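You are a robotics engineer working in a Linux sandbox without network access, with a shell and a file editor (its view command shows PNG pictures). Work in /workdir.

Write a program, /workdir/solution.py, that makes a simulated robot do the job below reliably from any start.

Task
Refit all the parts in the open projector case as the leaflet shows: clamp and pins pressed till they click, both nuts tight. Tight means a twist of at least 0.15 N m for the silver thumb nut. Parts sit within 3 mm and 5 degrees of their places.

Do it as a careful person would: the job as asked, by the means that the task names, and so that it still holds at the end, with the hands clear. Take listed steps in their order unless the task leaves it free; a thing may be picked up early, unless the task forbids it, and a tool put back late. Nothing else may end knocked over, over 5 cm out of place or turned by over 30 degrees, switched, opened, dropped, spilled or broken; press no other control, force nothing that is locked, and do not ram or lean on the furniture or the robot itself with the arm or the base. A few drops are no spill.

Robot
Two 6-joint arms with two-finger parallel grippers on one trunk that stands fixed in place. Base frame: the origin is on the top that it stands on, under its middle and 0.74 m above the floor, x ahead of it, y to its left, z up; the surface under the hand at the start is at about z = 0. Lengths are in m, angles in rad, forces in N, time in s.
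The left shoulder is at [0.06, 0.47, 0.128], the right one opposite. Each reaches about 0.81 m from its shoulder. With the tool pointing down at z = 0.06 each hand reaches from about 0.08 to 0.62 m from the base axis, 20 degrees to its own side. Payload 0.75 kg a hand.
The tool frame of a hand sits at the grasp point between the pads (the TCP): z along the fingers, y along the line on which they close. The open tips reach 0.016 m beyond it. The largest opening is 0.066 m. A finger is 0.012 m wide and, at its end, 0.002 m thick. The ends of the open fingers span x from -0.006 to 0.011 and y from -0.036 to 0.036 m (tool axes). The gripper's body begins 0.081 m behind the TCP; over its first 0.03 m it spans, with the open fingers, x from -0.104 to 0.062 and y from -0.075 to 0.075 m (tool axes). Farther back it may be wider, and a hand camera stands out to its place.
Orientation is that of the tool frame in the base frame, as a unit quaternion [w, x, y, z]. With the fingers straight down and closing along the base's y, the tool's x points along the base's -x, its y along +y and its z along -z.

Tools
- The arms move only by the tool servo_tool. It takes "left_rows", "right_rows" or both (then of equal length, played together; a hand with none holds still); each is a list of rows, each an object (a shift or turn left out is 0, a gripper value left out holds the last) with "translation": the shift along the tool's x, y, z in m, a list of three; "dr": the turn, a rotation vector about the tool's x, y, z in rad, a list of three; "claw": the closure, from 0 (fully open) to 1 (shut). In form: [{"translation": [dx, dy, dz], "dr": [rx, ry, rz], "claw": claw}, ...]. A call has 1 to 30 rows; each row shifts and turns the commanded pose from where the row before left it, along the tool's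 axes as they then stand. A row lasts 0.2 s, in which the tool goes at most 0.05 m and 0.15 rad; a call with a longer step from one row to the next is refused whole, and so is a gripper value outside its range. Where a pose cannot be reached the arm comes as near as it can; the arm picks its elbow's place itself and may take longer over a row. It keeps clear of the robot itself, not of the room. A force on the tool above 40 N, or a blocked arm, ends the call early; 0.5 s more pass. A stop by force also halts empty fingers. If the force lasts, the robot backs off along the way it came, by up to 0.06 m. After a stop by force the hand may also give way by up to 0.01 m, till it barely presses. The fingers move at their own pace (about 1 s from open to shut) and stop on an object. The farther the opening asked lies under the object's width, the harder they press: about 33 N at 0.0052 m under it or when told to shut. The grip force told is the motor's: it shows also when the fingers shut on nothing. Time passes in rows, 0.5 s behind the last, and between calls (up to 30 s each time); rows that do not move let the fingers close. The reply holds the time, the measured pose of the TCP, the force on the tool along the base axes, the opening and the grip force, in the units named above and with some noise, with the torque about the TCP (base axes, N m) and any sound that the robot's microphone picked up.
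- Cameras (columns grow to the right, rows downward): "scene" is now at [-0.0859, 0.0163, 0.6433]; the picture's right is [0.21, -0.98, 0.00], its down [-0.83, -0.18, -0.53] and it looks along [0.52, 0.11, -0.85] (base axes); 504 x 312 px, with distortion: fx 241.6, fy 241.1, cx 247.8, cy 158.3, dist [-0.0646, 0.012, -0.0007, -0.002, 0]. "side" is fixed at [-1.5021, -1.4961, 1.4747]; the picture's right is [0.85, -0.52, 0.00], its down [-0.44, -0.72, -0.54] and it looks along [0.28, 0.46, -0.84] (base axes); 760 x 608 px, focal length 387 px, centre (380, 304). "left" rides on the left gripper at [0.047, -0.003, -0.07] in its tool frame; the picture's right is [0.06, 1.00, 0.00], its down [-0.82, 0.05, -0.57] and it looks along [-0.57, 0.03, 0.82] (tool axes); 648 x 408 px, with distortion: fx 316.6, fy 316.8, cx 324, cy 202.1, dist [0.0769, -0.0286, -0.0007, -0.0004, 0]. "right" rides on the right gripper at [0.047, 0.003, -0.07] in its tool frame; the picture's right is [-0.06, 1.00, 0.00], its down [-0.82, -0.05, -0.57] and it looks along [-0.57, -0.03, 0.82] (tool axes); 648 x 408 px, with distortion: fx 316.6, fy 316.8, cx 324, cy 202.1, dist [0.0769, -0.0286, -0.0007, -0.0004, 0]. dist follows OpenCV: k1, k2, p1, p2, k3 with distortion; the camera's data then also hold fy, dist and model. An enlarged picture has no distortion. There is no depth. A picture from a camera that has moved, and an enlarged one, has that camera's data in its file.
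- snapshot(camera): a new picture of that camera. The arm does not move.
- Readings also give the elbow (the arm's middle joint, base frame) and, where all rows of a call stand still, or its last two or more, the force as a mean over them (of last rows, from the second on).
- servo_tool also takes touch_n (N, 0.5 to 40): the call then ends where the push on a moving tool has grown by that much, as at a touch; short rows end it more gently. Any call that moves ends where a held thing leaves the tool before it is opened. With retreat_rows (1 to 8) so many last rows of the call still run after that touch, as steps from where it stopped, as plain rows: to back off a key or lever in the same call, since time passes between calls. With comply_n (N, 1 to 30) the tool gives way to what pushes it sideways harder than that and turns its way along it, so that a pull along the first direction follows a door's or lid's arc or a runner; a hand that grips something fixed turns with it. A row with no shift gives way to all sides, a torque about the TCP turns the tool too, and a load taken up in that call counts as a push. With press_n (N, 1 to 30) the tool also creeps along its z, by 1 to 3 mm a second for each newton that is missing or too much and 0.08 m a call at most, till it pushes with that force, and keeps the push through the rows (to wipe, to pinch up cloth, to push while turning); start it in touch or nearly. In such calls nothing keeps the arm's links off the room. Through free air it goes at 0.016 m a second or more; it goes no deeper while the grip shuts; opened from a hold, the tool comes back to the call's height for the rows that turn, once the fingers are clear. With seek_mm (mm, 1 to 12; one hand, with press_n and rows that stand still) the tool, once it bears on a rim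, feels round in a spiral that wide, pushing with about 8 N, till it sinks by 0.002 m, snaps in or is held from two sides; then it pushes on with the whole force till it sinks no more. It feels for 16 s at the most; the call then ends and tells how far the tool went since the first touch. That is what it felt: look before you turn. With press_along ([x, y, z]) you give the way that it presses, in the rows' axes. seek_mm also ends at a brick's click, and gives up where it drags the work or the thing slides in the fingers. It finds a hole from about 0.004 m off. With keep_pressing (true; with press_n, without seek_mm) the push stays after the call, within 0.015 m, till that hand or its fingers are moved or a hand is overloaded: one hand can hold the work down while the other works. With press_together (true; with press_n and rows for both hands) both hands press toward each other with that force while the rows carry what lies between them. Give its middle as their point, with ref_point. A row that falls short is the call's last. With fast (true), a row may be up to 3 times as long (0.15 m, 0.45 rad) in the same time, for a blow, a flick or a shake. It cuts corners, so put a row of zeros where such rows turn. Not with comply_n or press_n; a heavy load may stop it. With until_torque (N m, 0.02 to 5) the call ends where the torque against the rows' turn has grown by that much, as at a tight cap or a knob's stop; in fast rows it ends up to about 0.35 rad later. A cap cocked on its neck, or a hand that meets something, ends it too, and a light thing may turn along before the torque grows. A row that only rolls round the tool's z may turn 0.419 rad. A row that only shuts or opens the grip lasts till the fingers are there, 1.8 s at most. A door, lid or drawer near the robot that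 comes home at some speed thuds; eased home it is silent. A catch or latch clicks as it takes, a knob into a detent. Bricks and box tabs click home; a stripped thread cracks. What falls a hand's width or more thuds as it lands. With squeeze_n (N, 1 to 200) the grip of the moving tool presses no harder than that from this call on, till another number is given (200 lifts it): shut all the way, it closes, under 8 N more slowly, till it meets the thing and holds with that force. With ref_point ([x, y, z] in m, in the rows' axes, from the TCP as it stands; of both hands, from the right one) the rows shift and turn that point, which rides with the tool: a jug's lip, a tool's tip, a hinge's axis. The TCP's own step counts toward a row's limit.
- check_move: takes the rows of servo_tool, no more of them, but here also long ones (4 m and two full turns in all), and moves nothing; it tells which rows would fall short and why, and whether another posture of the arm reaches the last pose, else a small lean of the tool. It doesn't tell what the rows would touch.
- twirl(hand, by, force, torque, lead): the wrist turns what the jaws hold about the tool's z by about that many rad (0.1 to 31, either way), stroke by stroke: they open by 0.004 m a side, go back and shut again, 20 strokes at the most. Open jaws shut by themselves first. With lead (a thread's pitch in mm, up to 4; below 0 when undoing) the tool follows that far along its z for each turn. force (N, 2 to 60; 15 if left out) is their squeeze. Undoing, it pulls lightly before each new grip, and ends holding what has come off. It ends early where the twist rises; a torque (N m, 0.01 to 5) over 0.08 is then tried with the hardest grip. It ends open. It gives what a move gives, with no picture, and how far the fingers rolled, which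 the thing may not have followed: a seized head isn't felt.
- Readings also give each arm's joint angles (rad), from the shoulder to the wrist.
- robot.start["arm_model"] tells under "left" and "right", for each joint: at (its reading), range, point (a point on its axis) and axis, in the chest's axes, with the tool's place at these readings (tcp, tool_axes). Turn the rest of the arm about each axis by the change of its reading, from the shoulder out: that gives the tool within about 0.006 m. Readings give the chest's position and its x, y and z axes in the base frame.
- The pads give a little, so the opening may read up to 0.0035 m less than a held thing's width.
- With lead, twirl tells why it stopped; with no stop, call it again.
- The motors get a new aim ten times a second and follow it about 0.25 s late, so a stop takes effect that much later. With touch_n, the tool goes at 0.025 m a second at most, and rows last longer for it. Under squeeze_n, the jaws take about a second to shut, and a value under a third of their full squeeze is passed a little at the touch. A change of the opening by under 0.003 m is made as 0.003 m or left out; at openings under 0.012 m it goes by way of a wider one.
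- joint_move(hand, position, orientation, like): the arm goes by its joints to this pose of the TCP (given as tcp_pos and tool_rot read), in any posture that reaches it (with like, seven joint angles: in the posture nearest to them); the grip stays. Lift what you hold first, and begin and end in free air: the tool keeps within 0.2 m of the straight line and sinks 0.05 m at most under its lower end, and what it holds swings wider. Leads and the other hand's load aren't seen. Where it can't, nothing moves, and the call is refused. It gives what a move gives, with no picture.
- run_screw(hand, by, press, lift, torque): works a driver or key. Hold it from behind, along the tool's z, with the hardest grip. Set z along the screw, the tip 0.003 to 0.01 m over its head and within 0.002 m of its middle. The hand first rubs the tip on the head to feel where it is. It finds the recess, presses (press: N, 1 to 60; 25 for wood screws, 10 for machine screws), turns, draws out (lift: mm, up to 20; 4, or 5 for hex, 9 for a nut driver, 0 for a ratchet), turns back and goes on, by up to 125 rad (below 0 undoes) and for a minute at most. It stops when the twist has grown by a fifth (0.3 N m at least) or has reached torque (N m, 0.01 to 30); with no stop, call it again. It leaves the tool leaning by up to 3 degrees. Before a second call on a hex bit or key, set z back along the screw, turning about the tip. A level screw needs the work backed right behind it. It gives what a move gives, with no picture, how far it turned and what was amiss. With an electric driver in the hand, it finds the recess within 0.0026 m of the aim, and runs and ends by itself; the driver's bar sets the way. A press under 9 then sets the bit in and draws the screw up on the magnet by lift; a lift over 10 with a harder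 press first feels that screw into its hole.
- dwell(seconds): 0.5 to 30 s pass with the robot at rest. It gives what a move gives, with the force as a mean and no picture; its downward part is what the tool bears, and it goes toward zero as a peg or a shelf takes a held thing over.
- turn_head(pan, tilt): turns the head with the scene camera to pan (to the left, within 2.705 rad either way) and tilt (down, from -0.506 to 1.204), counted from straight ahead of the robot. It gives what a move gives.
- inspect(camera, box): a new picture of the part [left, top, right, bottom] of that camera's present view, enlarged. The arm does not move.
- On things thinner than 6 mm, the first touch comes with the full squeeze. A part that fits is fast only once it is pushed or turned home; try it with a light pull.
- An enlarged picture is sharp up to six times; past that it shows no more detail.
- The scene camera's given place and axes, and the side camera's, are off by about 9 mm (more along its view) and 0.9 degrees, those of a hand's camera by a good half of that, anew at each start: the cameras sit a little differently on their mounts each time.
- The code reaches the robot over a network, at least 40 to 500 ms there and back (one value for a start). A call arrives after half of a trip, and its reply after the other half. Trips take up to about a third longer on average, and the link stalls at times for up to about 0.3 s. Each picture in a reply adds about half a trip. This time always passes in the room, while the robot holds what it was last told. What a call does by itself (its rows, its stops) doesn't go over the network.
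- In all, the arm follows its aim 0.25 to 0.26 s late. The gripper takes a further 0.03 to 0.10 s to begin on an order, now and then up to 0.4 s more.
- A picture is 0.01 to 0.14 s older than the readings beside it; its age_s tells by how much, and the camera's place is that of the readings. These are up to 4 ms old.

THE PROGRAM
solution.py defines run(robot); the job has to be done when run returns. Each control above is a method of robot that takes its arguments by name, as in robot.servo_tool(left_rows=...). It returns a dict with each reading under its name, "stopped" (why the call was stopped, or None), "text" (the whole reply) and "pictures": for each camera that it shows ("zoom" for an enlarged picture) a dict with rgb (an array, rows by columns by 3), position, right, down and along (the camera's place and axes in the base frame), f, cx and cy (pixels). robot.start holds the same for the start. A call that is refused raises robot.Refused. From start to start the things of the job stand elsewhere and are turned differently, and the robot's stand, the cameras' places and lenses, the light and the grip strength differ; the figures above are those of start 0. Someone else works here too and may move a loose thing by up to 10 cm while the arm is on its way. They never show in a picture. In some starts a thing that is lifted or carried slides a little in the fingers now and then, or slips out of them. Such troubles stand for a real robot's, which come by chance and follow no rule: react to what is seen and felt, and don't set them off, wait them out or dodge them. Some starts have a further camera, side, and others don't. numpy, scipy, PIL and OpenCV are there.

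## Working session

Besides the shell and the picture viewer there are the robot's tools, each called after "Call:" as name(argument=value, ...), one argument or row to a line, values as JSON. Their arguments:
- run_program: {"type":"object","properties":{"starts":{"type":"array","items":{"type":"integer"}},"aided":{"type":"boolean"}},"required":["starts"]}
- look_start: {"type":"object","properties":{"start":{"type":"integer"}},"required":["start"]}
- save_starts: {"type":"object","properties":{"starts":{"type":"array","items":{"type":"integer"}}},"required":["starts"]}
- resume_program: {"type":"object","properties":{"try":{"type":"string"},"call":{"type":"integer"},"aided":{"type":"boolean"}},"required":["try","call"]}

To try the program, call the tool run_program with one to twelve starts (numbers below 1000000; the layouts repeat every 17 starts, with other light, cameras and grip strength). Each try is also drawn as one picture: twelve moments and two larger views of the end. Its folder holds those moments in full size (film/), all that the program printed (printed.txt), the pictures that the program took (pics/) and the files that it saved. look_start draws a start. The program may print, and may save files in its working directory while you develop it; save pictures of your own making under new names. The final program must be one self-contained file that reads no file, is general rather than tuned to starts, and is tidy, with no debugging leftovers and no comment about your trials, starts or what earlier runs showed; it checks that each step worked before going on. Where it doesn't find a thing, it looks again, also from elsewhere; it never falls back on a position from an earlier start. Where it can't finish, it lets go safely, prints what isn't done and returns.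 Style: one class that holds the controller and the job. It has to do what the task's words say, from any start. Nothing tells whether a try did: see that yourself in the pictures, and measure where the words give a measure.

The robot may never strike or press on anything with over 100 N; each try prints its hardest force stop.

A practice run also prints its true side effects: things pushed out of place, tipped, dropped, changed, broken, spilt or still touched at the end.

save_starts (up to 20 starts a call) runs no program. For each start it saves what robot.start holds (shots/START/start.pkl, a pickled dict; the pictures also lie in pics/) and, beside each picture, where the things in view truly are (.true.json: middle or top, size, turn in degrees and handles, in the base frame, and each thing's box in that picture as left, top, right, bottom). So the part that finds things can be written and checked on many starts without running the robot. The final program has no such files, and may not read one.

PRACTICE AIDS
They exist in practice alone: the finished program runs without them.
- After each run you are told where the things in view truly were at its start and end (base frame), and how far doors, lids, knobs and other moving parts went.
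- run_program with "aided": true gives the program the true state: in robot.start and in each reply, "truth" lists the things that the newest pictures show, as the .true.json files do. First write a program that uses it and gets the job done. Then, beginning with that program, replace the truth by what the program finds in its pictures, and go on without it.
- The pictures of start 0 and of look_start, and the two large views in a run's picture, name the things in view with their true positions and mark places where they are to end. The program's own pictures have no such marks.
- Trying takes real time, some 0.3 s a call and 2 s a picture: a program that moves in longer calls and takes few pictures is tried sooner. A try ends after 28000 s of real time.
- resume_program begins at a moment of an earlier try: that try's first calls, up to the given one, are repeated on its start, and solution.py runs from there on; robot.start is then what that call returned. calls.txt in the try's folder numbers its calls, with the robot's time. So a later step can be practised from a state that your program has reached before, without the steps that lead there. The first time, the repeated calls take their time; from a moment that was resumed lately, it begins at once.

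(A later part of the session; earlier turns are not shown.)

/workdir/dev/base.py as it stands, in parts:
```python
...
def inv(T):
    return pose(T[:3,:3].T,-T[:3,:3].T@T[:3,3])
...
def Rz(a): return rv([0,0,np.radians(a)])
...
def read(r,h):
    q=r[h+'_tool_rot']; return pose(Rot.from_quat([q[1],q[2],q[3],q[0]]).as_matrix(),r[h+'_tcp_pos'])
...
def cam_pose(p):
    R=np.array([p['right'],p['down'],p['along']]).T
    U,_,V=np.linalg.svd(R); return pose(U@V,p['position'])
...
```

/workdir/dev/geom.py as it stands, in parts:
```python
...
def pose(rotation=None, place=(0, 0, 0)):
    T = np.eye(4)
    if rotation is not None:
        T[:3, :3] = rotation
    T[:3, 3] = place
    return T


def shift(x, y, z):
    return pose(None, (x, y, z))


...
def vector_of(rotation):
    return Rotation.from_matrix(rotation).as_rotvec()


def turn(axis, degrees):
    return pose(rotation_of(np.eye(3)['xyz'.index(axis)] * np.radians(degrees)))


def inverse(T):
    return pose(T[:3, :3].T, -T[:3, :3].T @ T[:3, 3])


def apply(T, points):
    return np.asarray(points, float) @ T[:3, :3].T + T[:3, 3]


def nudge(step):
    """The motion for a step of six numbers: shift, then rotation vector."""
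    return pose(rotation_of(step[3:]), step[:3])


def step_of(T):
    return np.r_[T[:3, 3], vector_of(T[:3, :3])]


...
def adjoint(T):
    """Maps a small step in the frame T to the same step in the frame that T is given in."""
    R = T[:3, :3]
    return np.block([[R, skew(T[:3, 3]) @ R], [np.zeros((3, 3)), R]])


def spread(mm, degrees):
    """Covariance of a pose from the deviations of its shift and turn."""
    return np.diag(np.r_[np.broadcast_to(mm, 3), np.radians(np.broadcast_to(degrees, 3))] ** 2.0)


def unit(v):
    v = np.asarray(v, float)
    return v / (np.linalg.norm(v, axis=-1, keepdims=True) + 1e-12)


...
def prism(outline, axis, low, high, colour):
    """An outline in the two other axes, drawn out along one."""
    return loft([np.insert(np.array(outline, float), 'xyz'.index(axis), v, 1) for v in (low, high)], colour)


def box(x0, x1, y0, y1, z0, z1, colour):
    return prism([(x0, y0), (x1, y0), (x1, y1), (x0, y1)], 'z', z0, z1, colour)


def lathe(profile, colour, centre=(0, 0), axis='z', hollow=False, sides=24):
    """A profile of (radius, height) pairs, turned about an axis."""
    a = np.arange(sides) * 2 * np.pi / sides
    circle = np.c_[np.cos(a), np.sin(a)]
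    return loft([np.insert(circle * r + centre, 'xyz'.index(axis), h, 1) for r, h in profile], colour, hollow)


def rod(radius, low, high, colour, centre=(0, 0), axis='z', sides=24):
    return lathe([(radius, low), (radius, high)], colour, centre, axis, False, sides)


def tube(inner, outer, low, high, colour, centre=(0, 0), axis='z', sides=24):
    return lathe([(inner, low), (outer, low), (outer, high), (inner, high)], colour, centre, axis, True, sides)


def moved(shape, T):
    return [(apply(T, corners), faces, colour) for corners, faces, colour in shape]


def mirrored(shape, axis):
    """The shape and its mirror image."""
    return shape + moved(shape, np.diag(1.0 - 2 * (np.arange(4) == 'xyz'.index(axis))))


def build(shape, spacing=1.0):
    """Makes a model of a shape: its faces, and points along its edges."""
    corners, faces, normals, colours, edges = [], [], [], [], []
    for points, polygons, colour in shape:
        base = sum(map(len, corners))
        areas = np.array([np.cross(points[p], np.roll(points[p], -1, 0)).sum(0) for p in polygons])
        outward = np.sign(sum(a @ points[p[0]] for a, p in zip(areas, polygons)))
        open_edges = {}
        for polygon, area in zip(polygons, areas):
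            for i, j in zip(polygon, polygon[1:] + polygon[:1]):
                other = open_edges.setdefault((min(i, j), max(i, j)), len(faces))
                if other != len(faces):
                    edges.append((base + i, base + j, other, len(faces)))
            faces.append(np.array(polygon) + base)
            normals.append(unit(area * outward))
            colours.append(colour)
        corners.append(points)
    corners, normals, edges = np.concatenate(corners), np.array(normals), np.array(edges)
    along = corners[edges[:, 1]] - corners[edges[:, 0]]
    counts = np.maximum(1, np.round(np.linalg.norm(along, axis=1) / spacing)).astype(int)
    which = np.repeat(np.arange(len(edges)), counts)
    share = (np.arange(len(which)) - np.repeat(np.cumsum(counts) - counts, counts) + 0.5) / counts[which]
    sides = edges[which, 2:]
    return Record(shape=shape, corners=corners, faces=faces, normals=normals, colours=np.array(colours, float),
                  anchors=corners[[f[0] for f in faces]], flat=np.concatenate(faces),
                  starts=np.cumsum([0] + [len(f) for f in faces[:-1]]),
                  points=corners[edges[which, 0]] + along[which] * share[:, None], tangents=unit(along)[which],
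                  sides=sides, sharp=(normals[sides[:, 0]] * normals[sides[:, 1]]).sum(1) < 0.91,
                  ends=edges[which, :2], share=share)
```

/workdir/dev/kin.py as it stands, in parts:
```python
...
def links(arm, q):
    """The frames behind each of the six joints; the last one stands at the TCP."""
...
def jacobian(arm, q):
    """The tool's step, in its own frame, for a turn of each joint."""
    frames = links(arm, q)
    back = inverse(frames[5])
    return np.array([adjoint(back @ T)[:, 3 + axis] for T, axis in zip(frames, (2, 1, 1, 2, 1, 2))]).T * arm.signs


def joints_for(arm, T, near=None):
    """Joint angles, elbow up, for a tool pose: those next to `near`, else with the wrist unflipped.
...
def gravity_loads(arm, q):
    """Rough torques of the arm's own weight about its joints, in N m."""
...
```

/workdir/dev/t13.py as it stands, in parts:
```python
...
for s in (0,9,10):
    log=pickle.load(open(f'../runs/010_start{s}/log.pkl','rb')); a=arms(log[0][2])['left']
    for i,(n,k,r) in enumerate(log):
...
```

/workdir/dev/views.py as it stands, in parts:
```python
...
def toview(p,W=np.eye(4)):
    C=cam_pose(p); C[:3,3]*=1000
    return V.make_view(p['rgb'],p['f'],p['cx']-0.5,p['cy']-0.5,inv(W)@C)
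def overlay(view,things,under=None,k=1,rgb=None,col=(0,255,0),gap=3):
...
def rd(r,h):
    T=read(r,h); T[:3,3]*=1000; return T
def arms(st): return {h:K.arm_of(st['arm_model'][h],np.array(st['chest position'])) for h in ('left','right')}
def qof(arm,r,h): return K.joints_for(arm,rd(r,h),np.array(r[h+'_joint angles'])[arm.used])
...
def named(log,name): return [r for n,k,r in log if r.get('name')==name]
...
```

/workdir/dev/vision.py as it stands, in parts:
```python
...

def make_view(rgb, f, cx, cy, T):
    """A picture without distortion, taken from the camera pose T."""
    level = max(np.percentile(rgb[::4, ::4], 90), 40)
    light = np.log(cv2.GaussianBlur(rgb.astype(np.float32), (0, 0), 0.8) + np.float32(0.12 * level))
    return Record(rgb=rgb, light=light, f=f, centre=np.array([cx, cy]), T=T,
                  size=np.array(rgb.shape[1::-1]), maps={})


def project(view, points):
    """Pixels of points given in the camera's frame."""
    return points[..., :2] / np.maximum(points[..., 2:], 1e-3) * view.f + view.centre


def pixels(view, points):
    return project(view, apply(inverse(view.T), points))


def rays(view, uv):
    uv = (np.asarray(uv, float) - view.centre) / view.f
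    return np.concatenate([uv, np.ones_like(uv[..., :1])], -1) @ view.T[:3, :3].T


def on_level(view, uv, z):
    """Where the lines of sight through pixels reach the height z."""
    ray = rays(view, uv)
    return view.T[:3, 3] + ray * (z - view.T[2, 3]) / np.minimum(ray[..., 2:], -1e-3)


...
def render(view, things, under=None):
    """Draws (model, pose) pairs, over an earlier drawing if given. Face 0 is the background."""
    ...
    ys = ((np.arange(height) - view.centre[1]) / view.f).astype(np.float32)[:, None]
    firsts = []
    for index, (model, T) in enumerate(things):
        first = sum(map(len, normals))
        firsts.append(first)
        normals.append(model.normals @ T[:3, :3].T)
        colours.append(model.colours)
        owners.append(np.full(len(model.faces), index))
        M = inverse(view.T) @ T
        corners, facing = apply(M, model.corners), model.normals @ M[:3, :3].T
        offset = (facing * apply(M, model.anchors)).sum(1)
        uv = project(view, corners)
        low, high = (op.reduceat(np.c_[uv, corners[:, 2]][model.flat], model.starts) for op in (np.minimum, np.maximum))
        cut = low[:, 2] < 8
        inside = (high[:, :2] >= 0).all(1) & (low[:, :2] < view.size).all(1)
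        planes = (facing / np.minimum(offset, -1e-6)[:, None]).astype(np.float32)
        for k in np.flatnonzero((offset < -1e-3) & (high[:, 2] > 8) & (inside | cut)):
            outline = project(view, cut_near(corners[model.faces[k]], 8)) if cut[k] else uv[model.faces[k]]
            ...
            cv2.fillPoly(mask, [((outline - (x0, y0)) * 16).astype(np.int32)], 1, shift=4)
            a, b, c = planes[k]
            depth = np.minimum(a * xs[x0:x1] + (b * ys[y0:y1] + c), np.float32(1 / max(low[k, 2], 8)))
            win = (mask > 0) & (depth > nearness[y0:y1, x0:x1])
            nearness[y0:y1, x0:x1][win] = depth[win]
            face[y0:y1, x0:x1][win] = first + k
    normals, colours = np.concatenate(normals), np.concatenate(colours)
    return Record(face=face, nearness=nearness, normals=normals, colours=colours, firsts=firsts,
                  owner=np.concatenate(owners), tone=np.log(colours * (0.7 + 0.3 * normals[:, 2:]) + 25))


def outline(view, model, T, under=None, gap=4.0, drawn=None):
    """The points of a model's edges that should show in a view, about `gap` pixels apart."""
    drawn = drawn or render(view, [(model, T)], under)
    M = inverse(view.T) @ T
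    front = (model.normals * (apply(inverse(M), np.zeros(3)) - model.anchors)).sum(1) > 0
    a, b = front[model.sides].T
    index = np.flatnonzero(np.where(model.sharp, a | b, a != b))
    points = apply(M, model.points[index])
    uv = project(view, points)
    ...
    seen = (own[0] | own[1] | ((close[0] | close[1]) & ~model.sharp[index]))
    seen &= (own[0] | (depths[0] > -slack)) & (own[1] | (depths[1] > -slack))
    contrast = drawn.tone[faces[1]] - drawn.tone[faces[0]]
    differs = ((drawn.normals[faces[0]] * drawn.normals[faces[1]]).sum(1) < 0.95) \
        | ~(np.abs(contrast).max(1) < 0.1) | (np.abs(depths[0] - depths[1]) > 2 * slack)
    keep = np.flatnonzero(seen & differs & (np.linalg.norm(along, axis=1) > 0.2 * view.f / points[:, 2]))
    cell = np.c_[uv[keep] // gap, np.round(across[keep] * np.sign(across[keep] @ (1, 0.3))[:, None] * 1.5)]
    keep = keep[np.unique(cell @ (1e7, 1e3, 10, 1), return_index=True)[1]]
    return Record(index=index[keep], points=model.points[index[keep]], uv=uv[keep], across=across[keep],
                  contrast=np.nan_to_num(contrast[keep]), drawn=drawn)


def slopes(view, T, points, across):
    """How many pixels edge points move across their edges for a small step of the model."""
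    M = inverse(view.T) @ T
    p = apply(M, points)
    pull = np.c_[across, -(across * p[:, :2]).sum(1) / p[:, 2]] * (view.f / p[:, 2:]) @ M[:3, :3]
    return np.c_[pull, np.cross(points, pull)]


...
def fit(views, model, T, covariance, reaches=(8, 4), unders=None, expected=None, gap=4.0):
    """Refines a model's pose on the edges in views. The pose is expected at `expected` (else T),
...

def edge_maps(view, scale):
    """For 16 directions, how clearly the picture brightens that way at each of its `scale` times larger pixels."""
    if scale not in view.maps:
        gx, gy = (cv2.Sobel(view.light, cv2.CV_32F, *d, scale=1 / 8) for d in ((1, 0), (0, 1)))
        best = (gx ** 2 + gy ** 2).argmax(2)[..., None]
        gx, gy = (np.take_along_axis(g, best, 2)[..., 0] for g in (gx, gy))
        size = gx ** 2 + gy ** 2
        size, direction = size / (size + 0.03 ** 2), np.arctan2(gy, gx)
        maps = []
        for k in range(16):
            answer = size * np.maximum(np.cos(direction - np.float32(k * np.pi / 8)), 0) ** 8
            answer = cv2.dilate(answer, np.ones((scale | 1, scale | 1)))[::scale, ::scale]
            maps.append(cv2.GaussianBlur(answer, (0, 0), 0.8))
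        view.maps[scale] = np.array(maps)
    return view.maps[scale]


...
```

View /workdir/v/a.png

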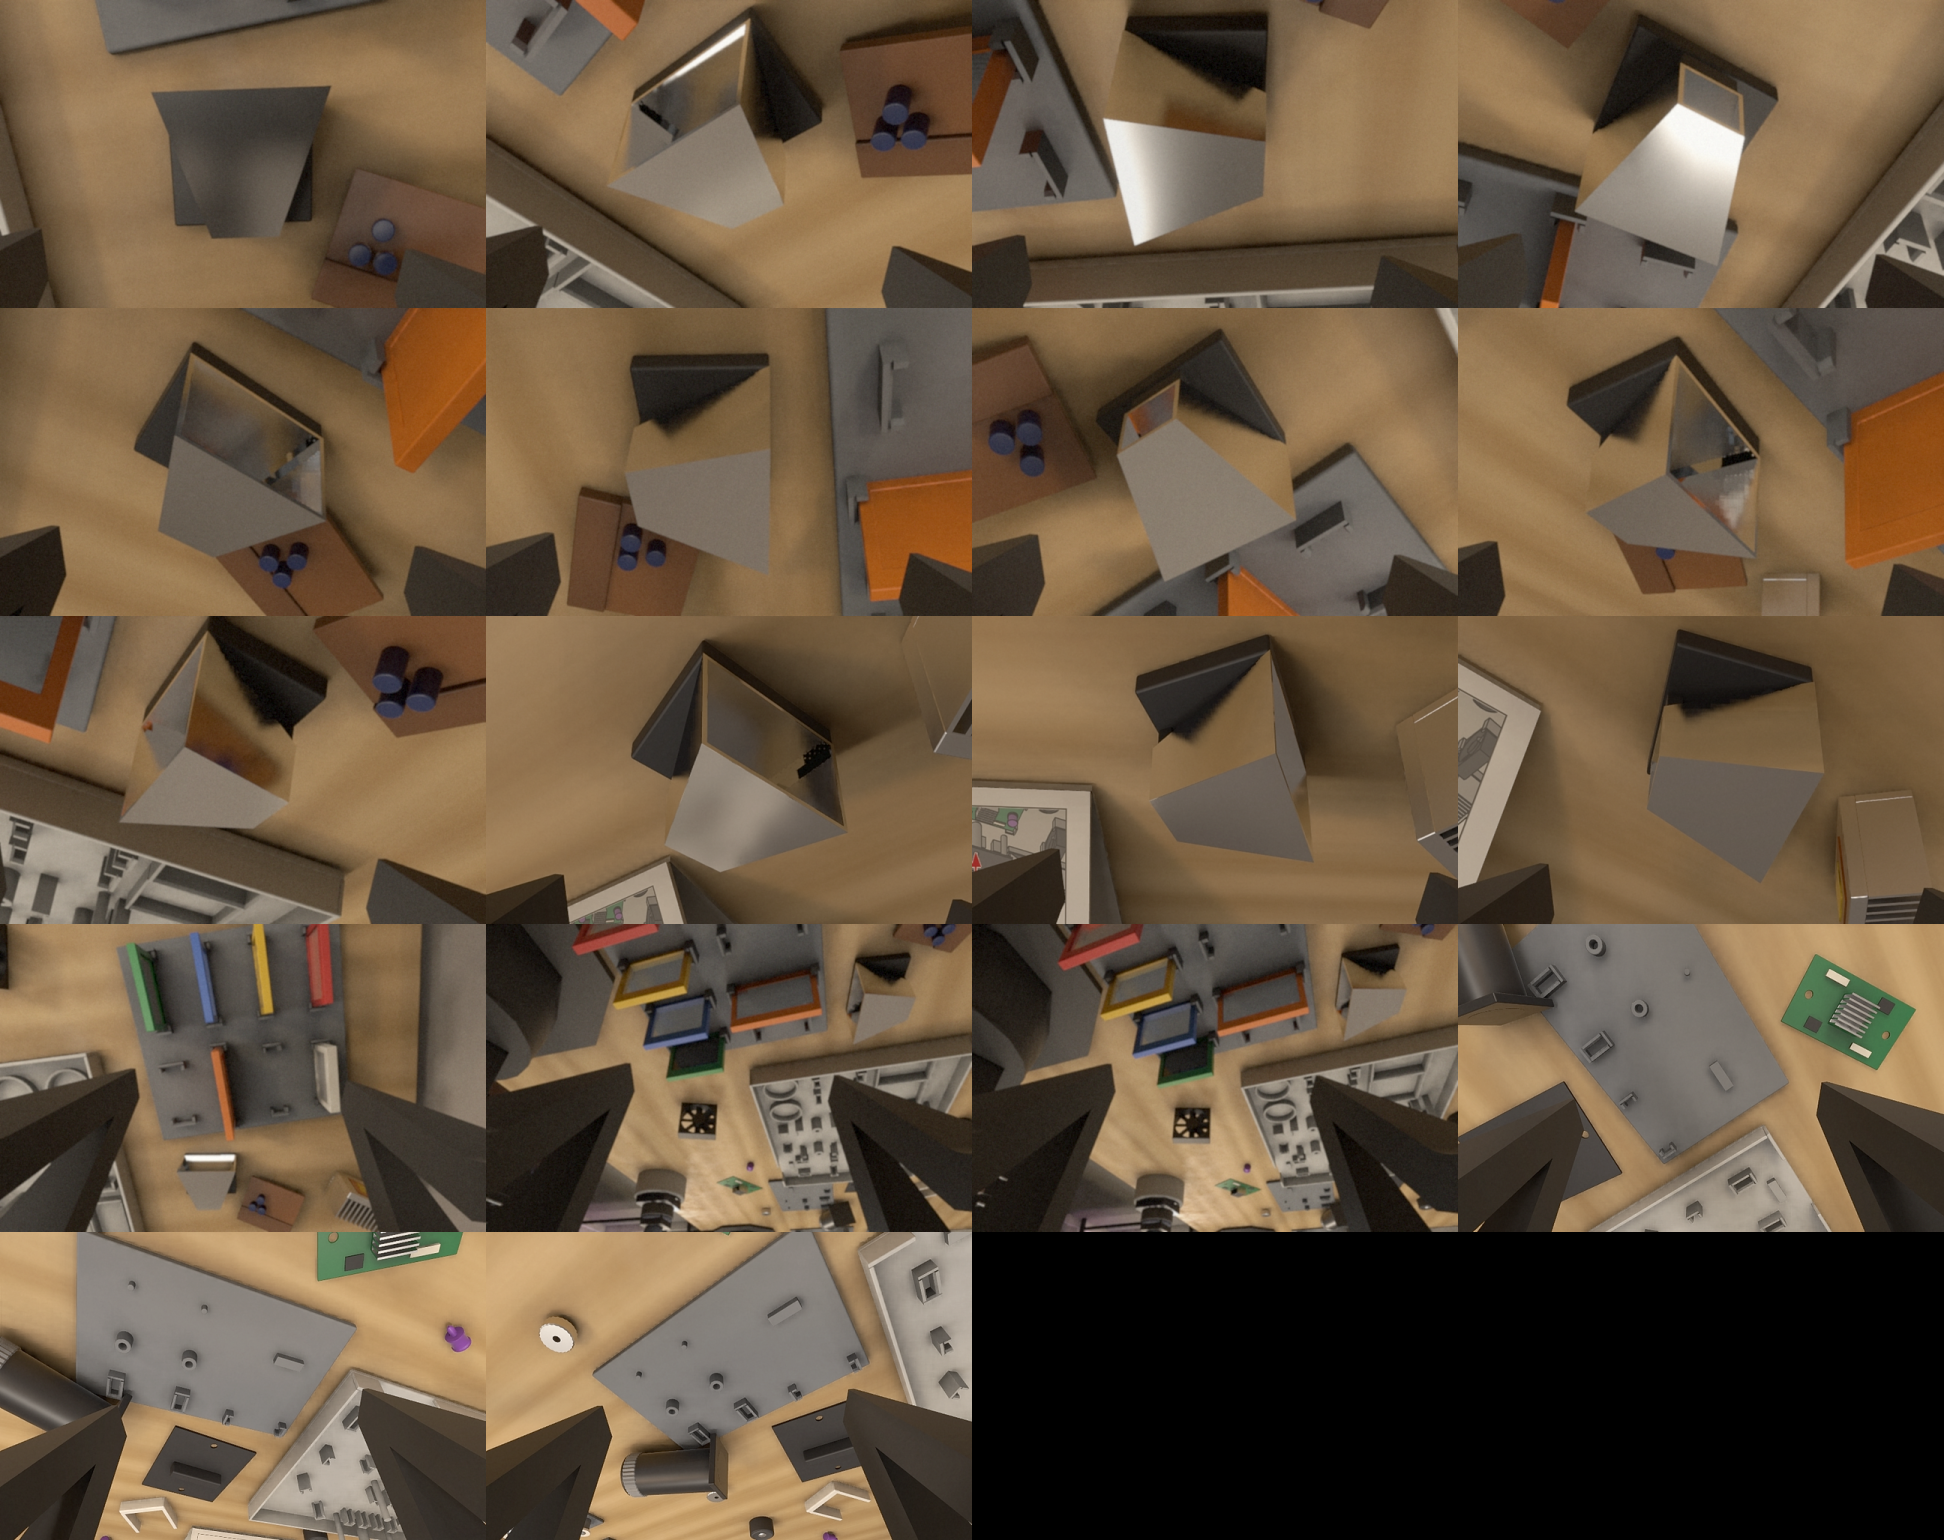

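```bash
cd /workdir/dev; cp vision.py vision_old.py; python3 - <<'E'
s=open('vision.py').read()
a=s.index('def make_view'); b=s.index('def project')
s=s[:a]+'''WOOD = (180, 137, 88)


def make_view(rgb, f, centre, T):
    """A picture without distortion, taken from the camera pose T, with its light evened out on the table's wood."""
    sample = rgb[::4, ::4].reshape(-1, 3) + 1.0
    warmth, redness = np.log(sample[:, 0] / sample[:, 2]), np.log(sample[:, 0] / sample[:, 1])
    wood = (np.abs(warmth - 0.76) < 0.24) & (np.abs(redness - 0.39 * warmth) < 0.09) & (sample[:, 0] > 70)
    gain = np.full(3, 150 / np.percentile(sample.mean(1), 85))
    if wood.mean() > 0.06:
        gain = WOOD / np.percentile(sample[wood], 60, axis=0)
        gain = gain.mean() * np.clip(gain / gain.mean(), 0.88, 1.13)
    light = np.log(cv2.GaussianBlur(rgb.astype(np.float32), (0, 0), 0.8) * gain.astype(np.float32) + np.float32(20))
    return Record(rgb=rgb, light=light, f=f, centre=np.array(centre, float), T=T,
                  size=np.array(rgb.shape[1::-1]), maps={})


def likeness(light, colour):
    """How well pixels go with a colour in any likely shade (0 to 1). A mirror's colour is unknown: not a number."""
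    if np.isnan(colour[0]):
        return 1 - 0.45 * likeness(light, WOOD)
    tone = np.log(np.array(colour, np.float32) + 20)
    level, hue = light.mean(-1), tone - tone.mean()
    tint = light - level[..., None]
    depth = np.clip(tint @ hue / (hue @ hue + 1e-6), 0.62, 1.45)
    off = ((tint - depth[..., None] * hue) ** 2).sum(-1) / (0.11 ** 2 + 0.2 ** 2 * (hue @ hue))
    shade = np.maximum(np.abs(level - tone.mean() + 0.15) - 0.45, 0) / 0.2
    return 1 / (1 + 0.25 * (off + shade ** 2) ** 2)


'''+s[b:]
a=s.index('def outline'); b=s.index('    M = inverse(view.T) @ T\n    front')
s=s[:a]+'''def window(view, model, T, under=None):
    """The part of a view, and of a drawing of it, that a model takes up."""
    uv = pixels(view, apply(T, model.corners))
    low = np.clip(uv.min(0) - 12, 0, view.size - 2).astype(int)
    high = np.clip(uv.max(0) + 12, low + 2, view.size).astype(int)
    area = np.s_[low[1]:high[1], low[0]:high[0]]
    if under is not None:
        under = Record(**{**vars(under), 'face': under.face[area], 'nearness': under.nearness[area]})
    return Record(f=view.f, T=view.T, centre=view.centre - low, size=high - low, corner=low, area=area), under


def outline(view, model, T, under=None, gap=4.0):
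    """The points of a model's edges that should show in a view, about `gap` pixels apart."""
    view, under = window(view, model, T, under)
    drawn = render(view, [(model, T)], under)
'''+s[b:]
s=s.replace("points=model.points[index[keep]], uv=uv[keep], across=across[keep],\n                  contrast=np.nan_to_num(contrast[keep]), drawn=drawn)","points=model.points[index[keep]], uv=uv[keep] + view.corner,\n                  across=across[keep], contrast=np.nan_to_num(contrast[keep]), drawn=drawn, window=view)")
a=s.index('def edge_maps')
s=s[:a]+'''def colour_match(view, model, T, under=None):
    """How well a model's colours go with a view, and the share of the model that is not hidden there."""
    part, under = window(view, model, T, under)
    drawn = render(part, [(model, T)], under)
    seen = drawn.owner[drawn.face] == 0
    if seen.sum() < 20:
        return 0.0, 0.0
    every = 1 + seen.sum() // 3000
    light, kinds = view.light[part.area][seen][::every], model.kinds[drawn.face[seen][::every] - drawn.firsts[0]]
    match = sum(likeness(light[kinds == k], model.palette[k]).sum() for k in np.unique(kinds)) / len(kinds)
    hull = cv2.convexHull(pixels(view, apply(T, model.corners)).astype(np.float32))
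    frame = (np.array([(0, 0), (1, 0), (1, 1), (0, 1)]) * view.size).astype(np.float32)
    framed = cv2.intersectConvexConvex(hull, frame)[0] / max(cv2.contourArea(hull), 1)
    return float(match), framed * seen.sum() / np.count_nonzero(render(part, [(model, T)]).face)


# ---------------------------------------------------------------- finding things

def shrunk(picture, scale):
    return cv2.blur(picture, (scale | 1, scale | 1))[::scale, ::scale]


def edge_maps(view, scale):
    """For 8 directions, how clearly the picture has such an edge at each of its `scale` times larger pixels."""
    if 'edges' not in view.maps:
        gx, gy = (cv2.Sobel(view.light, cv2.CV_32F, *d, scale=1 / 8) for d in ((1, 0), (0, 1)))
        best = (gx ** 2 + gy ** 2).argmax(2)[..., None]
        gx, gy = (np.take_along_axis(g, best, 2)[..., 0] for g in (gx, gy))
        size = gx ** 2 + gy ** 2
        size, direction = size / (size + 0.035 ** 2), np.arctan2(gy, gx)
        view.maps['edges'] = [(size * np.cos(direction - np.float32(k * np.pi / 8)) ** 10 * 255).astype(np.uint8)
                              for k in range(8)]
    if scale not in view.maps:
        wide = np.ones((scale | 1, scale | 1))
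        view.maps[scale] = [cv2.GaussianBlur(cv2.dilate(m, wide)[::scale, ::scale], (0, 0), 0.8)
                            for m in view.maps['edges']]
    return view.maps[scale]


def colour_map(view, colour, scale):
    key = (scale, *np.nan_to_num(colour))
    if key not in view.maps:
        view.maps[key] = (likeness(shrunk(view.light, max(scale - 1, 1) if scale < 2 else scale), colour) * 255).astype(np.uint8)
    return view.maps[key]


def template(model, direction):
    """Points on a model's edges and faces that show from about this direction in its frame."""
    key = tuple(np.round(unit(direction) * 4.5))
    if key not in model.templates:
        along = -unit(key)
        right = unit(np.cross(along, (0.31, 0.53, 0.79)))
        T = pose(np.c_[right, np.cross(along, right), along], model.middle - 8 * model.radius * along)
        half = int(70 + 0.8 * min(model.radius, 200))
        view = Record(f=7.5 * half, centre=np.array([half + 10.0] * 2), size=np.array([2 * half + 20] * 2), T=T)
        line = outline(view, model, np.eye(4), gap=5)
        edge = line.index[np.linspace(0, len(line.index) - 1, min(len(line.index), half)).astype(int)]
        v, u = np.nonzero(cv2.erode((line.drawn.face > 0).astype(np.uint8), np.ones((3, 3))))
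        v, u = (a[(np.arange(48) * len(a) / 48).astype(int)] for a in (v, u))
        inner = T[:3, 3] + rays(line.window, np.c_[u, v]) / line.drawn.nearness[v, u][:, None]
        model.templates[key] = Record(points=np.r_[model.points[edge], inner], tangents=model.tangents[edge],
                                      kinds=model.kinds[line.drawn.face[v, u] - 1])
    return model.templates[key]


def search(view, model, rests, spots, reach, grain=2.5):
    """Tries a model in each of the poses `rests`, carried over the table to within `reach` pixels of each of the
    pixels `spots`. Gives the best (score, pose) of each try, the best first. `grain` is the step in mm."""
    if not len(spots):
        return []
    far = np.median(apply(inverse(view.T), on_level(view, spots, 0))[:, 2])
    scale = int(np.clip(round(grain * view.f / far), 2, 10))
    r = int(np.ceil(reach / scale))
    maps = np.array(edge_maps(view, scale) + [colour_map(view, c, scale) for c in model.palette])
    maps = np.pad(maps, ((0, 0), (2 * r + 1, 2 * r + 1), (2 * r + 1, 2 * r + 1)), constant_values=40)
    patches = np.lib.stride_tricks.sliding_window_view(maps, (2 * r + 1, 2 * r + 1), (1, 2))
    last, back, found = np.array(patches.shape[:0:-1][2:]) - 1, inverse(view.T), []
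    for rest in rests:
        middle = apply(rest, model.middle)
        for spot, place in zip(spots, on_level(view, spots, middle[2])):
            M = back @ shift(*(place - middle)) @ rest
            shape = template(model, -M[:3, :3].T @ M[:3, 3] - model.middle)
            points, n = apply(M, shape.points), len(shape.tangents)
            along = shape.tangents @ M[:3, :3].T
            along = along[:, :2] - points[:n, :2] * (along[:, 2:] / points[:n, 2:])
            layers = np.r_[np.round(np.arctan2(along[:, 0], -along[:, 1]) * 8 / np.pi).astype(int) % 8, shape.kinds + 8]
            u, v = np.clip(np.round(project(view, points) / scale).astype(int) + r + 1, 0, last).T
            answers = patches[layers, v, u]
            score = answers[:n].sum(0, np.uint16).astype(np.float32) * answers[n:].sum(0, np.uint16)
            j, i = divmod(int(score.argmax()), 2 * r + 1)
            found.append((score[j, i] / (n * len(shape.kinds) * 255 ** 2), spot + (np.array([i, j]) - r) * scale, rest))
    found.sort(key=lambda f: -f[0])
    return [(score, shift(*(on_level(view, uv, apply(rest, model.middle)[2]) - apply(rest, model.middle))) @ rest)
            for score, uv, rest in found[:300]]


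def spots_in(view, wanted, reach):
    """Pixels, twice `reach` apart, that cover the wanted part of a view."""
    near = cv2.dilate(wanted.astype(np.uint8), np.ones((2 * reach + 1, 2 * reach + 1)))[reach::2 * reach, reach::2 * reach]
    return np.argwhere(near)[:, ::-1] * 2.0 * reach + reach


def mosaic(whole, tiles):
    """One picture, its focal length and centre, from enlarged parts of the picture `whole`."""
    def mapping(picture, f, centre):
        k = f / picture['f']
        return np.c_[np.eye(2) * k, centre - k * (np.array([picture['cx'], picture['cy']]) - 0.5)]

    k = np.median([tile['f'] for tile in tiles]) / whole['f']
    f, centre = k * whole['f'], k * np.array([whole['cx'], whole['cy']]) - 0.5
    size = tuple(int(k * n) for n in whole['rgb'].shape[1::-1])
    rgb = cv2.warpAffine(whole['rgb'], mapping(whole, f, centre), size, borderMode=cv2.BORDER_REPLICATE)
    for tile in tiles:
        M = mapping(tile, f, centre)
        inside = cv2.warpAffine(np.ones(tile['rgb'].shape[:2], np.uint8), M, size, flags=cv2.INTER_NEAREST) > 0
        if inside.any():
            sharp = cv2.warpAffine(tile['rgb'], M, size, flags=cv2.INTER_CUBIC, borderMode=cv2.BORDER_REPLICATE)[inside]
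            rgb[inside] = np.clip(sharp * (rgb[inside].mean(0) / (sharp.mean(0) + 1e-3)), 0, 255)
    return rgb, f, centre
'''
s=s.replace("shrunk(view.light, max(scale - 1, 1) if scale < 2 else scale)","shrunk(view.light, scale)").replace("normals[:, 2:]) + 25)","normals[:, 2:]) + 20)")
open('vision.py','w').write(s)
s=open('geom.py').read()
s=s.replace('''    return Record(shape=shape, corners=corners, faces=faces, normals=normals, colours=np.array(colours, float),
''','''    palette = list(dict.fromkeys(colours))
    middle = (corners.min(0) + corners.max(0)) / 2
    return Record(shape=shape, corners=corners, faces=faces, normals=normals, colours=np.array(colours, float),
                  palette=palette, kinds=np.array([palette.index(colour) for colour in colours]), templates={},
                  middle=middle, radius=np.linalg.norm(corners - middle, axis=1).max(),
''')
open('geom.py','w').write(s)
s=open('views.py').read()
s=s.replace("V.make_view(p['rgb'],p['f'],p['cx']-0.5,p['cy']-0.5,inv(W)@C)","V.make_view(p['rgb'],p['f'],(p['cx']-0.5,p['cy']-0.5),inv(W)@C)")
s+='''
def scene_view(log):
    w=named(log,'whole')[0]['pictures']['zoom']; rgb,f,c=V.mosaic(w,[x['pictures']['zoom'] for x in named(log,'tile')]); C=cam_pose(w); C[:3,3]*=1000
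    return V.make_view(rgb,f,c,C)
def load(run): return pickle.load(open(f'/workdir/runs/{run}/log.pkl','rb'))
def truths(log):
    out={}
    for n,k,r in log:
        for t in r.get('truth',[]): out[(t['name'],tuple(np.round(t['centre'],2)))]=t
    return list(out.values())
'''
open('views.py','w').write(s)
E
cat > scenery.py <<'E'
from geom import *

GREY, SLATE, BLACK, MIRROR = (160, 153, 145), (105, 105, 107), (52, 50, 48), (np.nan,) * 3
FLOOR = 5.0


def guide(inner, low, high, height, axis, colour):
    """A wall with a chamfer that leads a part in."""
    return prism([(inner, 0), (inner + 3, 0), (inner + 3, height), (inner + 1.2, height), (inner, height - 2)],
                 axis, low, high, colour)


def slot(x, y, half_width, half_length, arm, height, yaw=0, colour=GREY):
    end = guide(half_length, -half_width - 3, half_width + 3, height, 'x', colour)
    end += mirrored(guide(half_width, half_length - arm, half_length, height, 'y', colour), 'x')
    return moved(mirrored(end, 'y'), shift(x, y, 0) @ turn('z', yaw))


def socket(x, y, half_width, half_length, height, colour=GREY):
    walls = mirrored(guide(half_length, -half_width - 3, half_width + 3, height, 'x', colour), 'y')
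    walls += mirrored(guide(half_width, -half_length, half_length, height, 'y', colour), 'x')
    return moved(walls, shift(x, y, 0))


def case_shape():
    """The case, with its origin in the middle of its floor's upper face."""
    shape = box(-160, 160, -118, 118, -FLOOR, 0, GREY) + mirrored(box(157, 160, -115, 115, 0, 19.5, GREY), 'x')
    for x0, x1, y in ((-160, 160, 115), (-160, 67.5, -118), (132.5, 160, -118)):
        shape += box(x0, x1, y, y + 3, 0, 19.5, GREY)
    for x in (-45, -21, 3, 27):
        shape += slot(x, 55, 3.5, 29.5, 6, 22)
    shape += slot(100, 55, 3.5, 36.5, 6, 22, 45) + slot(-145, -18, 4.5, 26.5, 6, 20) + slot(-112, -18, 8, 25.5, 6, 18)
    shape += slot(-5, -94, 4.5, 29.5, 4, 16, 90) + slot(100, -22, 3.5, 27.5, 5, 18, 90)
    shape += socket(-133, 55, 15.5, 26.5, 12) + socket(-87, 55, 22.5, 26.5, 10) + box(88, 112, -100, -92, 0, 5.7, GREY)
    shape += socket(72.5, -75, 3, 8.5, 12) + socket(127.5, -75, 3, 8.5, 12)
    for x in (-131, -78):
        shape += lathe([(18.6, 0), (21.9, 0), (21.9, 9), (19.5, 9), (18.6, 8.2)], GREY, (x, -85), hollow=True)
    corner = guide(46.5, 18.5, 29.5, 25, 'y', GREY) + guide(26.5, 36.5, 46.5, 25, 'x', GREY)
    corner += box(38.6, 46.5, 18.6, 26.5, 0, 19.8, GREY)
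    shape += moved(mirrored(mirrored(corner, 'y') + tube(2.7, 7.5, 0, 19.6, GREY, (36, 0)), 'x'), shift(-5, -46, 0))
    shape += moved(mirrored(mirrored(rod(4, 0, 53, GREY, (42, 42), sides=16), 'x'), 'y'), shift(-8, 55, 0))
    for y in (8, 102):
        shape += rod(7, 0, 53, GREY, (-9, y)) + lathe([(2.5, 53), (2.5, 67), (1.5, 68)], MIRROR, (-9, y), sides=16)
    return shape
E
cat > t15.py <<'E'
from views import *
from vision import *
from scenery import *
import glob
CASE=build(case_shape())
def find_case(v):
    uv=np.indices(v.size[::-1]//8).transpose(1,2,0)[...,::-1]*8.; p=on_level(v,uv,0)
    want=(p[...,0]>150)&(p[...,0]<600)&(np.abs(p[...,1])<500)&(likeness(v.light[::8,::8][:p.shape[0],:p.shape[1]],GREY)>.5)
    spots=spots_in(v,want,8)*8
    c=search(v,CASE,[shift(0,0,FLOOR)@turn('z',a) for a in range(0,360,4)],spots,64,5)
    print('  spots',len(spots),[round(float(s),2) for s,T in c[:8]])
    best=None
    for s,T in c[:1]:
        c2=search(v,CASE,[T@turn('z',a+b) for a in (0,180) for b in np.arange(-4,4.1,1)],pixels(v,apply(T,[CASE.middle])),20,2.5)
        r=fit([v],CASE,c2[0][1],spread((10,10,15),1.5),(8,5,3))
    return r
if __name__=='__main__':
  for f in sorted(glob.glob('../runs/009_*'))+sorted(glob.glob('../runs/010_*')):
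    log=load(f[8:]); t=time.time(); v=scene_view(log); t1=time.time(); r=find_case(v); tr=[x for x in truths(log) if 'case' in x['name']][0]
    print(f[8:],round(t1-t,1),round(time.time()-t1,1),'score %.2f'%r.score,r.count,(r.T[:3,3]-np.r_[tr['centre'][:2],0]*1000).round(1),np.degrees(vector_of(r.T[:3,:3]@Rz(-tr['yaw']))).round(1),np.round(colour_match(v,CASE,r.T),2))
    pickle.dump(r.T,open(f+'/case.pkl','wb'))
E
python3 t15.py
```

```text
  spots 33 [0.65, 0.62, 0.58, 0.58, 0.58, 0.58, 0.57, 0.57]
009_start0 1.0 3.2 score 0.71 2537 [ -7.8 -14.8  12.1] [-0.8 -0.  -0.8] [0.96 1.  ]
  spots 36 [0.69, 0.68, 0.67, 0.63, 0.61, 0.59, 0.56, 0.53]
009_start1 1.0 1.9 score 0.73 2615 [-3.7  8.  33.9] [0.9 0.1 0.7] [0.96 1.  ]
  spots 28 [0.66, 0.55, 0.54, 0.54, 0.53, 0.53, 0.52, 0.52]
009_start2 0.9 1.7 score 0.74 2213 [ 9.3  3.7 13.9] [-0.2  0.1  0.2] [0.91 1.  ]
  spots 44 [0.65, 0.64, 0.6, 0.59, 0.59, 0.59, 0.58, 0.58]
009_start3 1.0 1.8 score 0.76 2554 [-1.7 -5.6  5.6] [-0.1 -0.2 -0.4] [0.96 1.  ]
  spots 33 [0.7, 0.68, 0.63, 0.63, 0.62, 0.6, 0.6, 0.6]
009_start4 1.0 1.6 score 0.73 2549 [  8.4 -25.   13.4] [-0.5 -0.  -0.8] [0.95 1.  ]
  spots 48 [0.67, 0.59, 0.55, 0.55, 0.54, 0.54, 0.54, 0.53]
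009_start5 1.0 1.9 score 0.78 3155 [-3.8 -9.4 16.5] [-0.1 -0.3  0.2] [0.95 1.  ]
  spots 45 [0.6, 0.59, 0.54, 0.46, 0.46, 0.44, 0.42, 0.42]
009_start6 1.0 1.8 score 0.76 2968 [ 1.2 -9.9  7.3] [-0.3 -0.7 -0.2] [0.94 1.  ]
  spots 38 [0.64, 0.62, 0.62, 0.61, 0.61, 0.61, 0.6, 0.6]
009_start7 1.0 1.7 score 0.71 2715 [-1.4 20.8  4.7] [0.9 0.1 1.3] [0.95 1.  ]
  spots 43 [0.61, 0.6, 0.56, 0.55, 0.54, 0.54, 0.54, 0.53]
009_start8 1.0 1.8 score 0.79 2647 [-5.3 -0.9 23. ] [-0.5  0.1  0.6] [0.93 1.  ]
  spots 35 [0.64, 0.6, 0.55, 0.55, 0.54, 0.54, 0.54, 0.53]
010_start0 1.0 1.8 score 0.71 2520 [ -8.3 -14.2  11.3] [-0.7  0.  -0.9] [0.96 1.  ]
  spots 31 [0.55, 0.52, 0.48, 0.47, 0.46, 0.46, 0.46, 0.46]
010_start10 1.0 1.7 score 0.72 2495 [-5.7 -1.5 14.2] [-0.5 -0.3  0.6] [0.95 1.  ]
  spots 32 [0.62, 0.57, 0.51, 0.51, 0.5, 0.5, 0.5, 0.49]
010_start9 1.0 1.7 score 0.76 2334 [10.9 10.9 13.3] [ 0.4 -0.7  0.4] [0.96 1.  ]
```

```bash
cd /workdir/dev; cat >> kin.py <<'E'


# An arm's errors: offsets of its joints, its camera's mount, its base, and the joints' sag under its weight.
ERRORS = np.r_[np.radians([2.5] * 6), [5] * 3, np.radians([0.8] * 3), 15, 15, 3, np.radians([0.3, 0.3, 1.5]),
               np.radians([0.001, 0.1, 0.15, 0.4, 0.4, 0.001])]


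def true_joints(arm, q):
    return q + arm.errors[:6] + arm.errors[18:] * gravity_loads(arm, q)


def tool_at(arm, q):
    """Where the tool truly is when the joints read q."""
    return nudge(arm.errors[12:18]) @ links(arm, true_joints(arm, q))[5]


def mount_of(arm):
    return arm.mount @ nudge(arm.errors[6:12])


def readings_for(arm, T, near=None):
    """What the joints read when the tool is truly at T; None if it is out of reach."""
    q = joints_for(arm, inverse(nudge(arm.errors[12:18])) @ T, near)
    return None if q is None else 2 * q - true_joints(arm, q)


def camera_slopes(arm, q):
    """The camera's pose, and its step for a change of each error. Without q: its pose on the tool."""
    mount, H = mount_of(arm), np.zeros((6, 24))
    H[:, 6:12] = np.eye(6)
    if q is None:
        return mount, H
    camera = tool_at(arm, q) @ mount
    H[:, :6], H[:, 12:18] = adjoint(inverse(mount)) @ jacobian(arm, true_joints(arm, q)), adjoint(inverse(camera))
    H[:, 18:] = H[:, :6] * gravity_loads(arm, q)
    return camera, H


def calibrate(arm):
    """Fits an arm's errors to its sightings, each (joint readings, camera pose, covariance)."""
    for _ in range(3):
        information, pull = np.diag(ERRORS ** -2), -arm.errors / ERRORS ** 2
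        for q, seen, covariance in arm.sightings:
            camera, H = camera_slopes(arm, q)
            miss, weight = step_of(inverse(camera) @ seen), np.linalg.inv(covariance)
            if len(arm.sightings) > 6:
                weight /= 1 + miss @ weight @ miss / 40
            information, pull = information + H.T @ weight @ H, pull + H.T @ weight @ miss
        arm.covariance = np.linalg.inv(information)
        arm.errors = arm.errors + arm.covariance @ pull
E
cat > cal.py <<'E'
from views import *
from vision import *
from kin import *
from scenery import *
CASE=build(case_shape())
def new_arm(st,h):
    a=arms(st)[h]; C=cam_pose(st['pictures'][h]); C[:3,3]*=1000
    a.mount=inverse(rd(st,h))@C; a.errors=np.zeros(24); a.sightings=[]; a.covariance=np.diag(ERRORS**2); return a
def hview(a,h,r):
    p=r['pictures']['zoom']; q=qof(a,r['state'],h); v=make_view(p['rgb'],p['f'],(p['cx']-.5,p['cy']-.5),tool_at(a,q)@mount_of(a)); v.q=q; v.gap=r['state'][h+'_finger_gap']*1000; return v
def sight(a,v,W,under=None,verbose=False):
    C,H=camera_slopes(a,v.q); A=adjoint(inverse(W)@C); cov=A@(H@a.covariance@H.T+spread(.7,.25))@A.T
    l=outline(v,CASE,W,under,gap=20)
    if len(l.uv)<30: return None
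    J=slopes(v,W,l.points,l.across); sd=np.sqrt(np.mean(((J@cov)*J).sum(1)))
    if sd>4:
        mid=pixels(v,apply(W,[CASE.middle])); big=sd>10
        c=search(v,CASE,[shift(0,0,z)@W@turn('z',y) for z in ((-16,0,16) if big else (0,)) for y in (range(-8,9,2) if big else (-2,0,2))],mid,min(3*sd,90),2.5)
        r=max((fit([v],CASE,T,cov,(16,10,6,4),[under],expected=W,gap=5) for s,T in c[:3 if big else 1]),key=lambda r:r.score)
    else: r=fit([v],CASE,W,cov,(10,5,4),[under],gap=5)
    seen=W@inverse(r.T)@v.T; B=adjoint(inverse(v.T)@r.T); miss=step_of(inverse(v.T)@seen)
    if verbose: print('  sd %.1f score %.2f n %d'%(sd,r.score,r.count),miss[:3].round(1),np.degrees(miss[3:]).round(2))
    if r.score>.42: a.sightings.append((v.q,seen,B@r.covariance@B.T+spread(.35,.12))); calibrate(a)
    return r
def report(a):
    e=np.array([step_of(inverse(camera_slopes(a,q)[0])@s) for q,s,c in a.sightings if q is not None]); e[:,3:]*=57.3; x=a.errors
    print(' n',len(e),'rms',np.sqrt((e**2).mean(0)).round(2),'off',np.degrees(x[:6]).round(1),'mount',x[6:9].round(1),np.degrees(x[9:12]).round(2),'\n  base',x[12:15].round(1),np.degrees(x[15:18]).round(2),'sag',np.degrees(x[19:23]).round(2))
def flat(T): return shift(*T[:2,3],FLOOR)@turn('z',np.degrees(np.arctan2(T[1,0],T[0,0])))
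if __name__=='__main__':
  for s in (0,9,10):
    log=load(f'010_start{s}'); W=flat(pickle.load(open(f'../runs/010_start{s}/case.pkl','rb'))); out={}
    for h in ('right','left'):
        a=new_arm(log[0][2],h); t=time.time()
        for r in named(log,'cal'+h): sight(a,hview(a,h,r),W,verbose=s==0)
        print(s,h,round(time.time()-t,1)); report(a); out[h]=a
    pickle.dump((W,out),open(f'../runs/010_start{s}/cal.pkl','wb'))
E
python3 cal.py
```

```text
  sd 42.4 score 0.67 n 1569 [  2.1 -15.7 -10.1] [ 0.09 -1.04  3.27]
  sd 5.0 score 0.72 n 1232 [ 1.1 -0.7  0.2] [ 0.4   0.09 -0.14]
  sd 2.9 score 0.66 n 1366 [ 0.2 -0.3 -0.3] [ 0.08 -0.15 -0.1 ]
0 right 0.9
 n 3 rms [0.04 0.08 0.08 0.06 0.04 0.07] off [-0.3  0.1 -0.2  0.8  0.3  1.5] mount [-0.7 -1.3  2.2] [0.03 0.15 0.31] 
  base [-10.4 -10.2  -1.6] [ 0.14  0.07 -1.06] sag [ 0.01 -0.03  0.01  0.03]
  sd 39.6 score 0.54 n 2033 [-0.4 12.  -1.9] [-1.09  2.23 -2.48]
  sd 6.2 score 0.57 n 1674 [ 0.8 -3.4 -3.3] [ 0.65 -0.4  -0.11]
  sd 2.9 score 0.52 n 1792 [-0.5 -2.2 -1.7] [ 0.28  0.05 -0.03]
  sd 2.2 score 0.53 n 2073 [-3.   3.2  0.7] [0.52 0.38 0.15]
  sd 2.1 score 0.53 n 1362 [-1.8 -0.9 -0.5] [-0.18  0.17  0.37]
  sd 1.8 score 0.51 n 1679 [-1.1  0.9  0.2] [0.01 0.17 0.07]
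  sd 2.0 score 0.54 n 1944 [-1.6 -0.8 -0.5] [-0.01  0.03  0.08]
  sd 1.9 score 0.55 n 1494 [-0.1  0.8 -0.4] [ 0.    0.14 -0.03]
  sd 1.9 score 0.60 n 1685 [-1.4  0.8  0.2] [0.09 0.19 0.02]
  sd 1.8 score 0.55 n 1639 [-0.  -0.5 -0.1] [-0.12  0.01  0.08]
  sd 1.8 score 0.56 n 1564 [0.5 0.9 0.2] [ 0.15 -0.12 -0.12]
  sd 1.8 score 0.55 n 1552 [-0.5  0.1 -0.3] [-0.06  0.13  0.03]
0 left 1.9
 n 12 rms [0.53 0.64 0.18 0.12 0.1  0.06] off [ 0.8 -0.3  0.2  1.6  0.5  4.1] mount [  0.1   3.8 -13. ] [0.56 0.89 0.11] 
  base [ 1.3 -3.7 -2.4] [-0.39 -0.05 -0.44] sag [ 0.03  0.01 -0.04  0.04]
9 right 0.9
 n 3 rms [0.09 0.13 0.05 0.03 0.04 0.05] off [-0.7 -0.9  0.5  0.6  0.5 -0.8] mount [ 0.4  2.7 10.5] [-0.2   0.16  0.  ] 
  base [11.7 10.2 -2.6] [0.12 0.04 0.83] sag [ 0.03 -0.    0.   -0.02]
9 left 1.6
 n 11 rms [0.37 0.23 0.2  0.03 0.07 0.08] off [ 0.2  0.4 -0.5 -3.1 -0.3 -2.2] mount [-2.2  4.7  1. ] [-0.3   0.01  0.34] 
  base [ 3.4  6.9 -4.5] [ 0.04 -0.18 -0.26] sag [0.   0.   0.15 0.03]
10 right 0.7
 n 2 rms [0.01 0.14 0.07 0.03 0.03 0.03] off [-0.2  0.2 -0.2  2.2  0.6  0.9] mount [-0.1  1.6  0.6] [-0.5   0.07  0.16] 
  base [-2.  -4.1  0.3] [ 0.02  0.05 -0.29] sag [ 0.01  0.   -0.05  0.03]
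10 left 1.8
 n 11 rms [0.34 0.46 0.15 0.09 0.07 0.06] off [ 0.2  0.6  0.1 -1.9 -1.3  0.2] mount [-4.  -2.2 -5.4] [0.19 0.19 0.22] 
  base [-8.3 -6.6 -1.4] [ 0.01 -0.4   0.54] sag [-0.   -0.    0.06  0.01]
```

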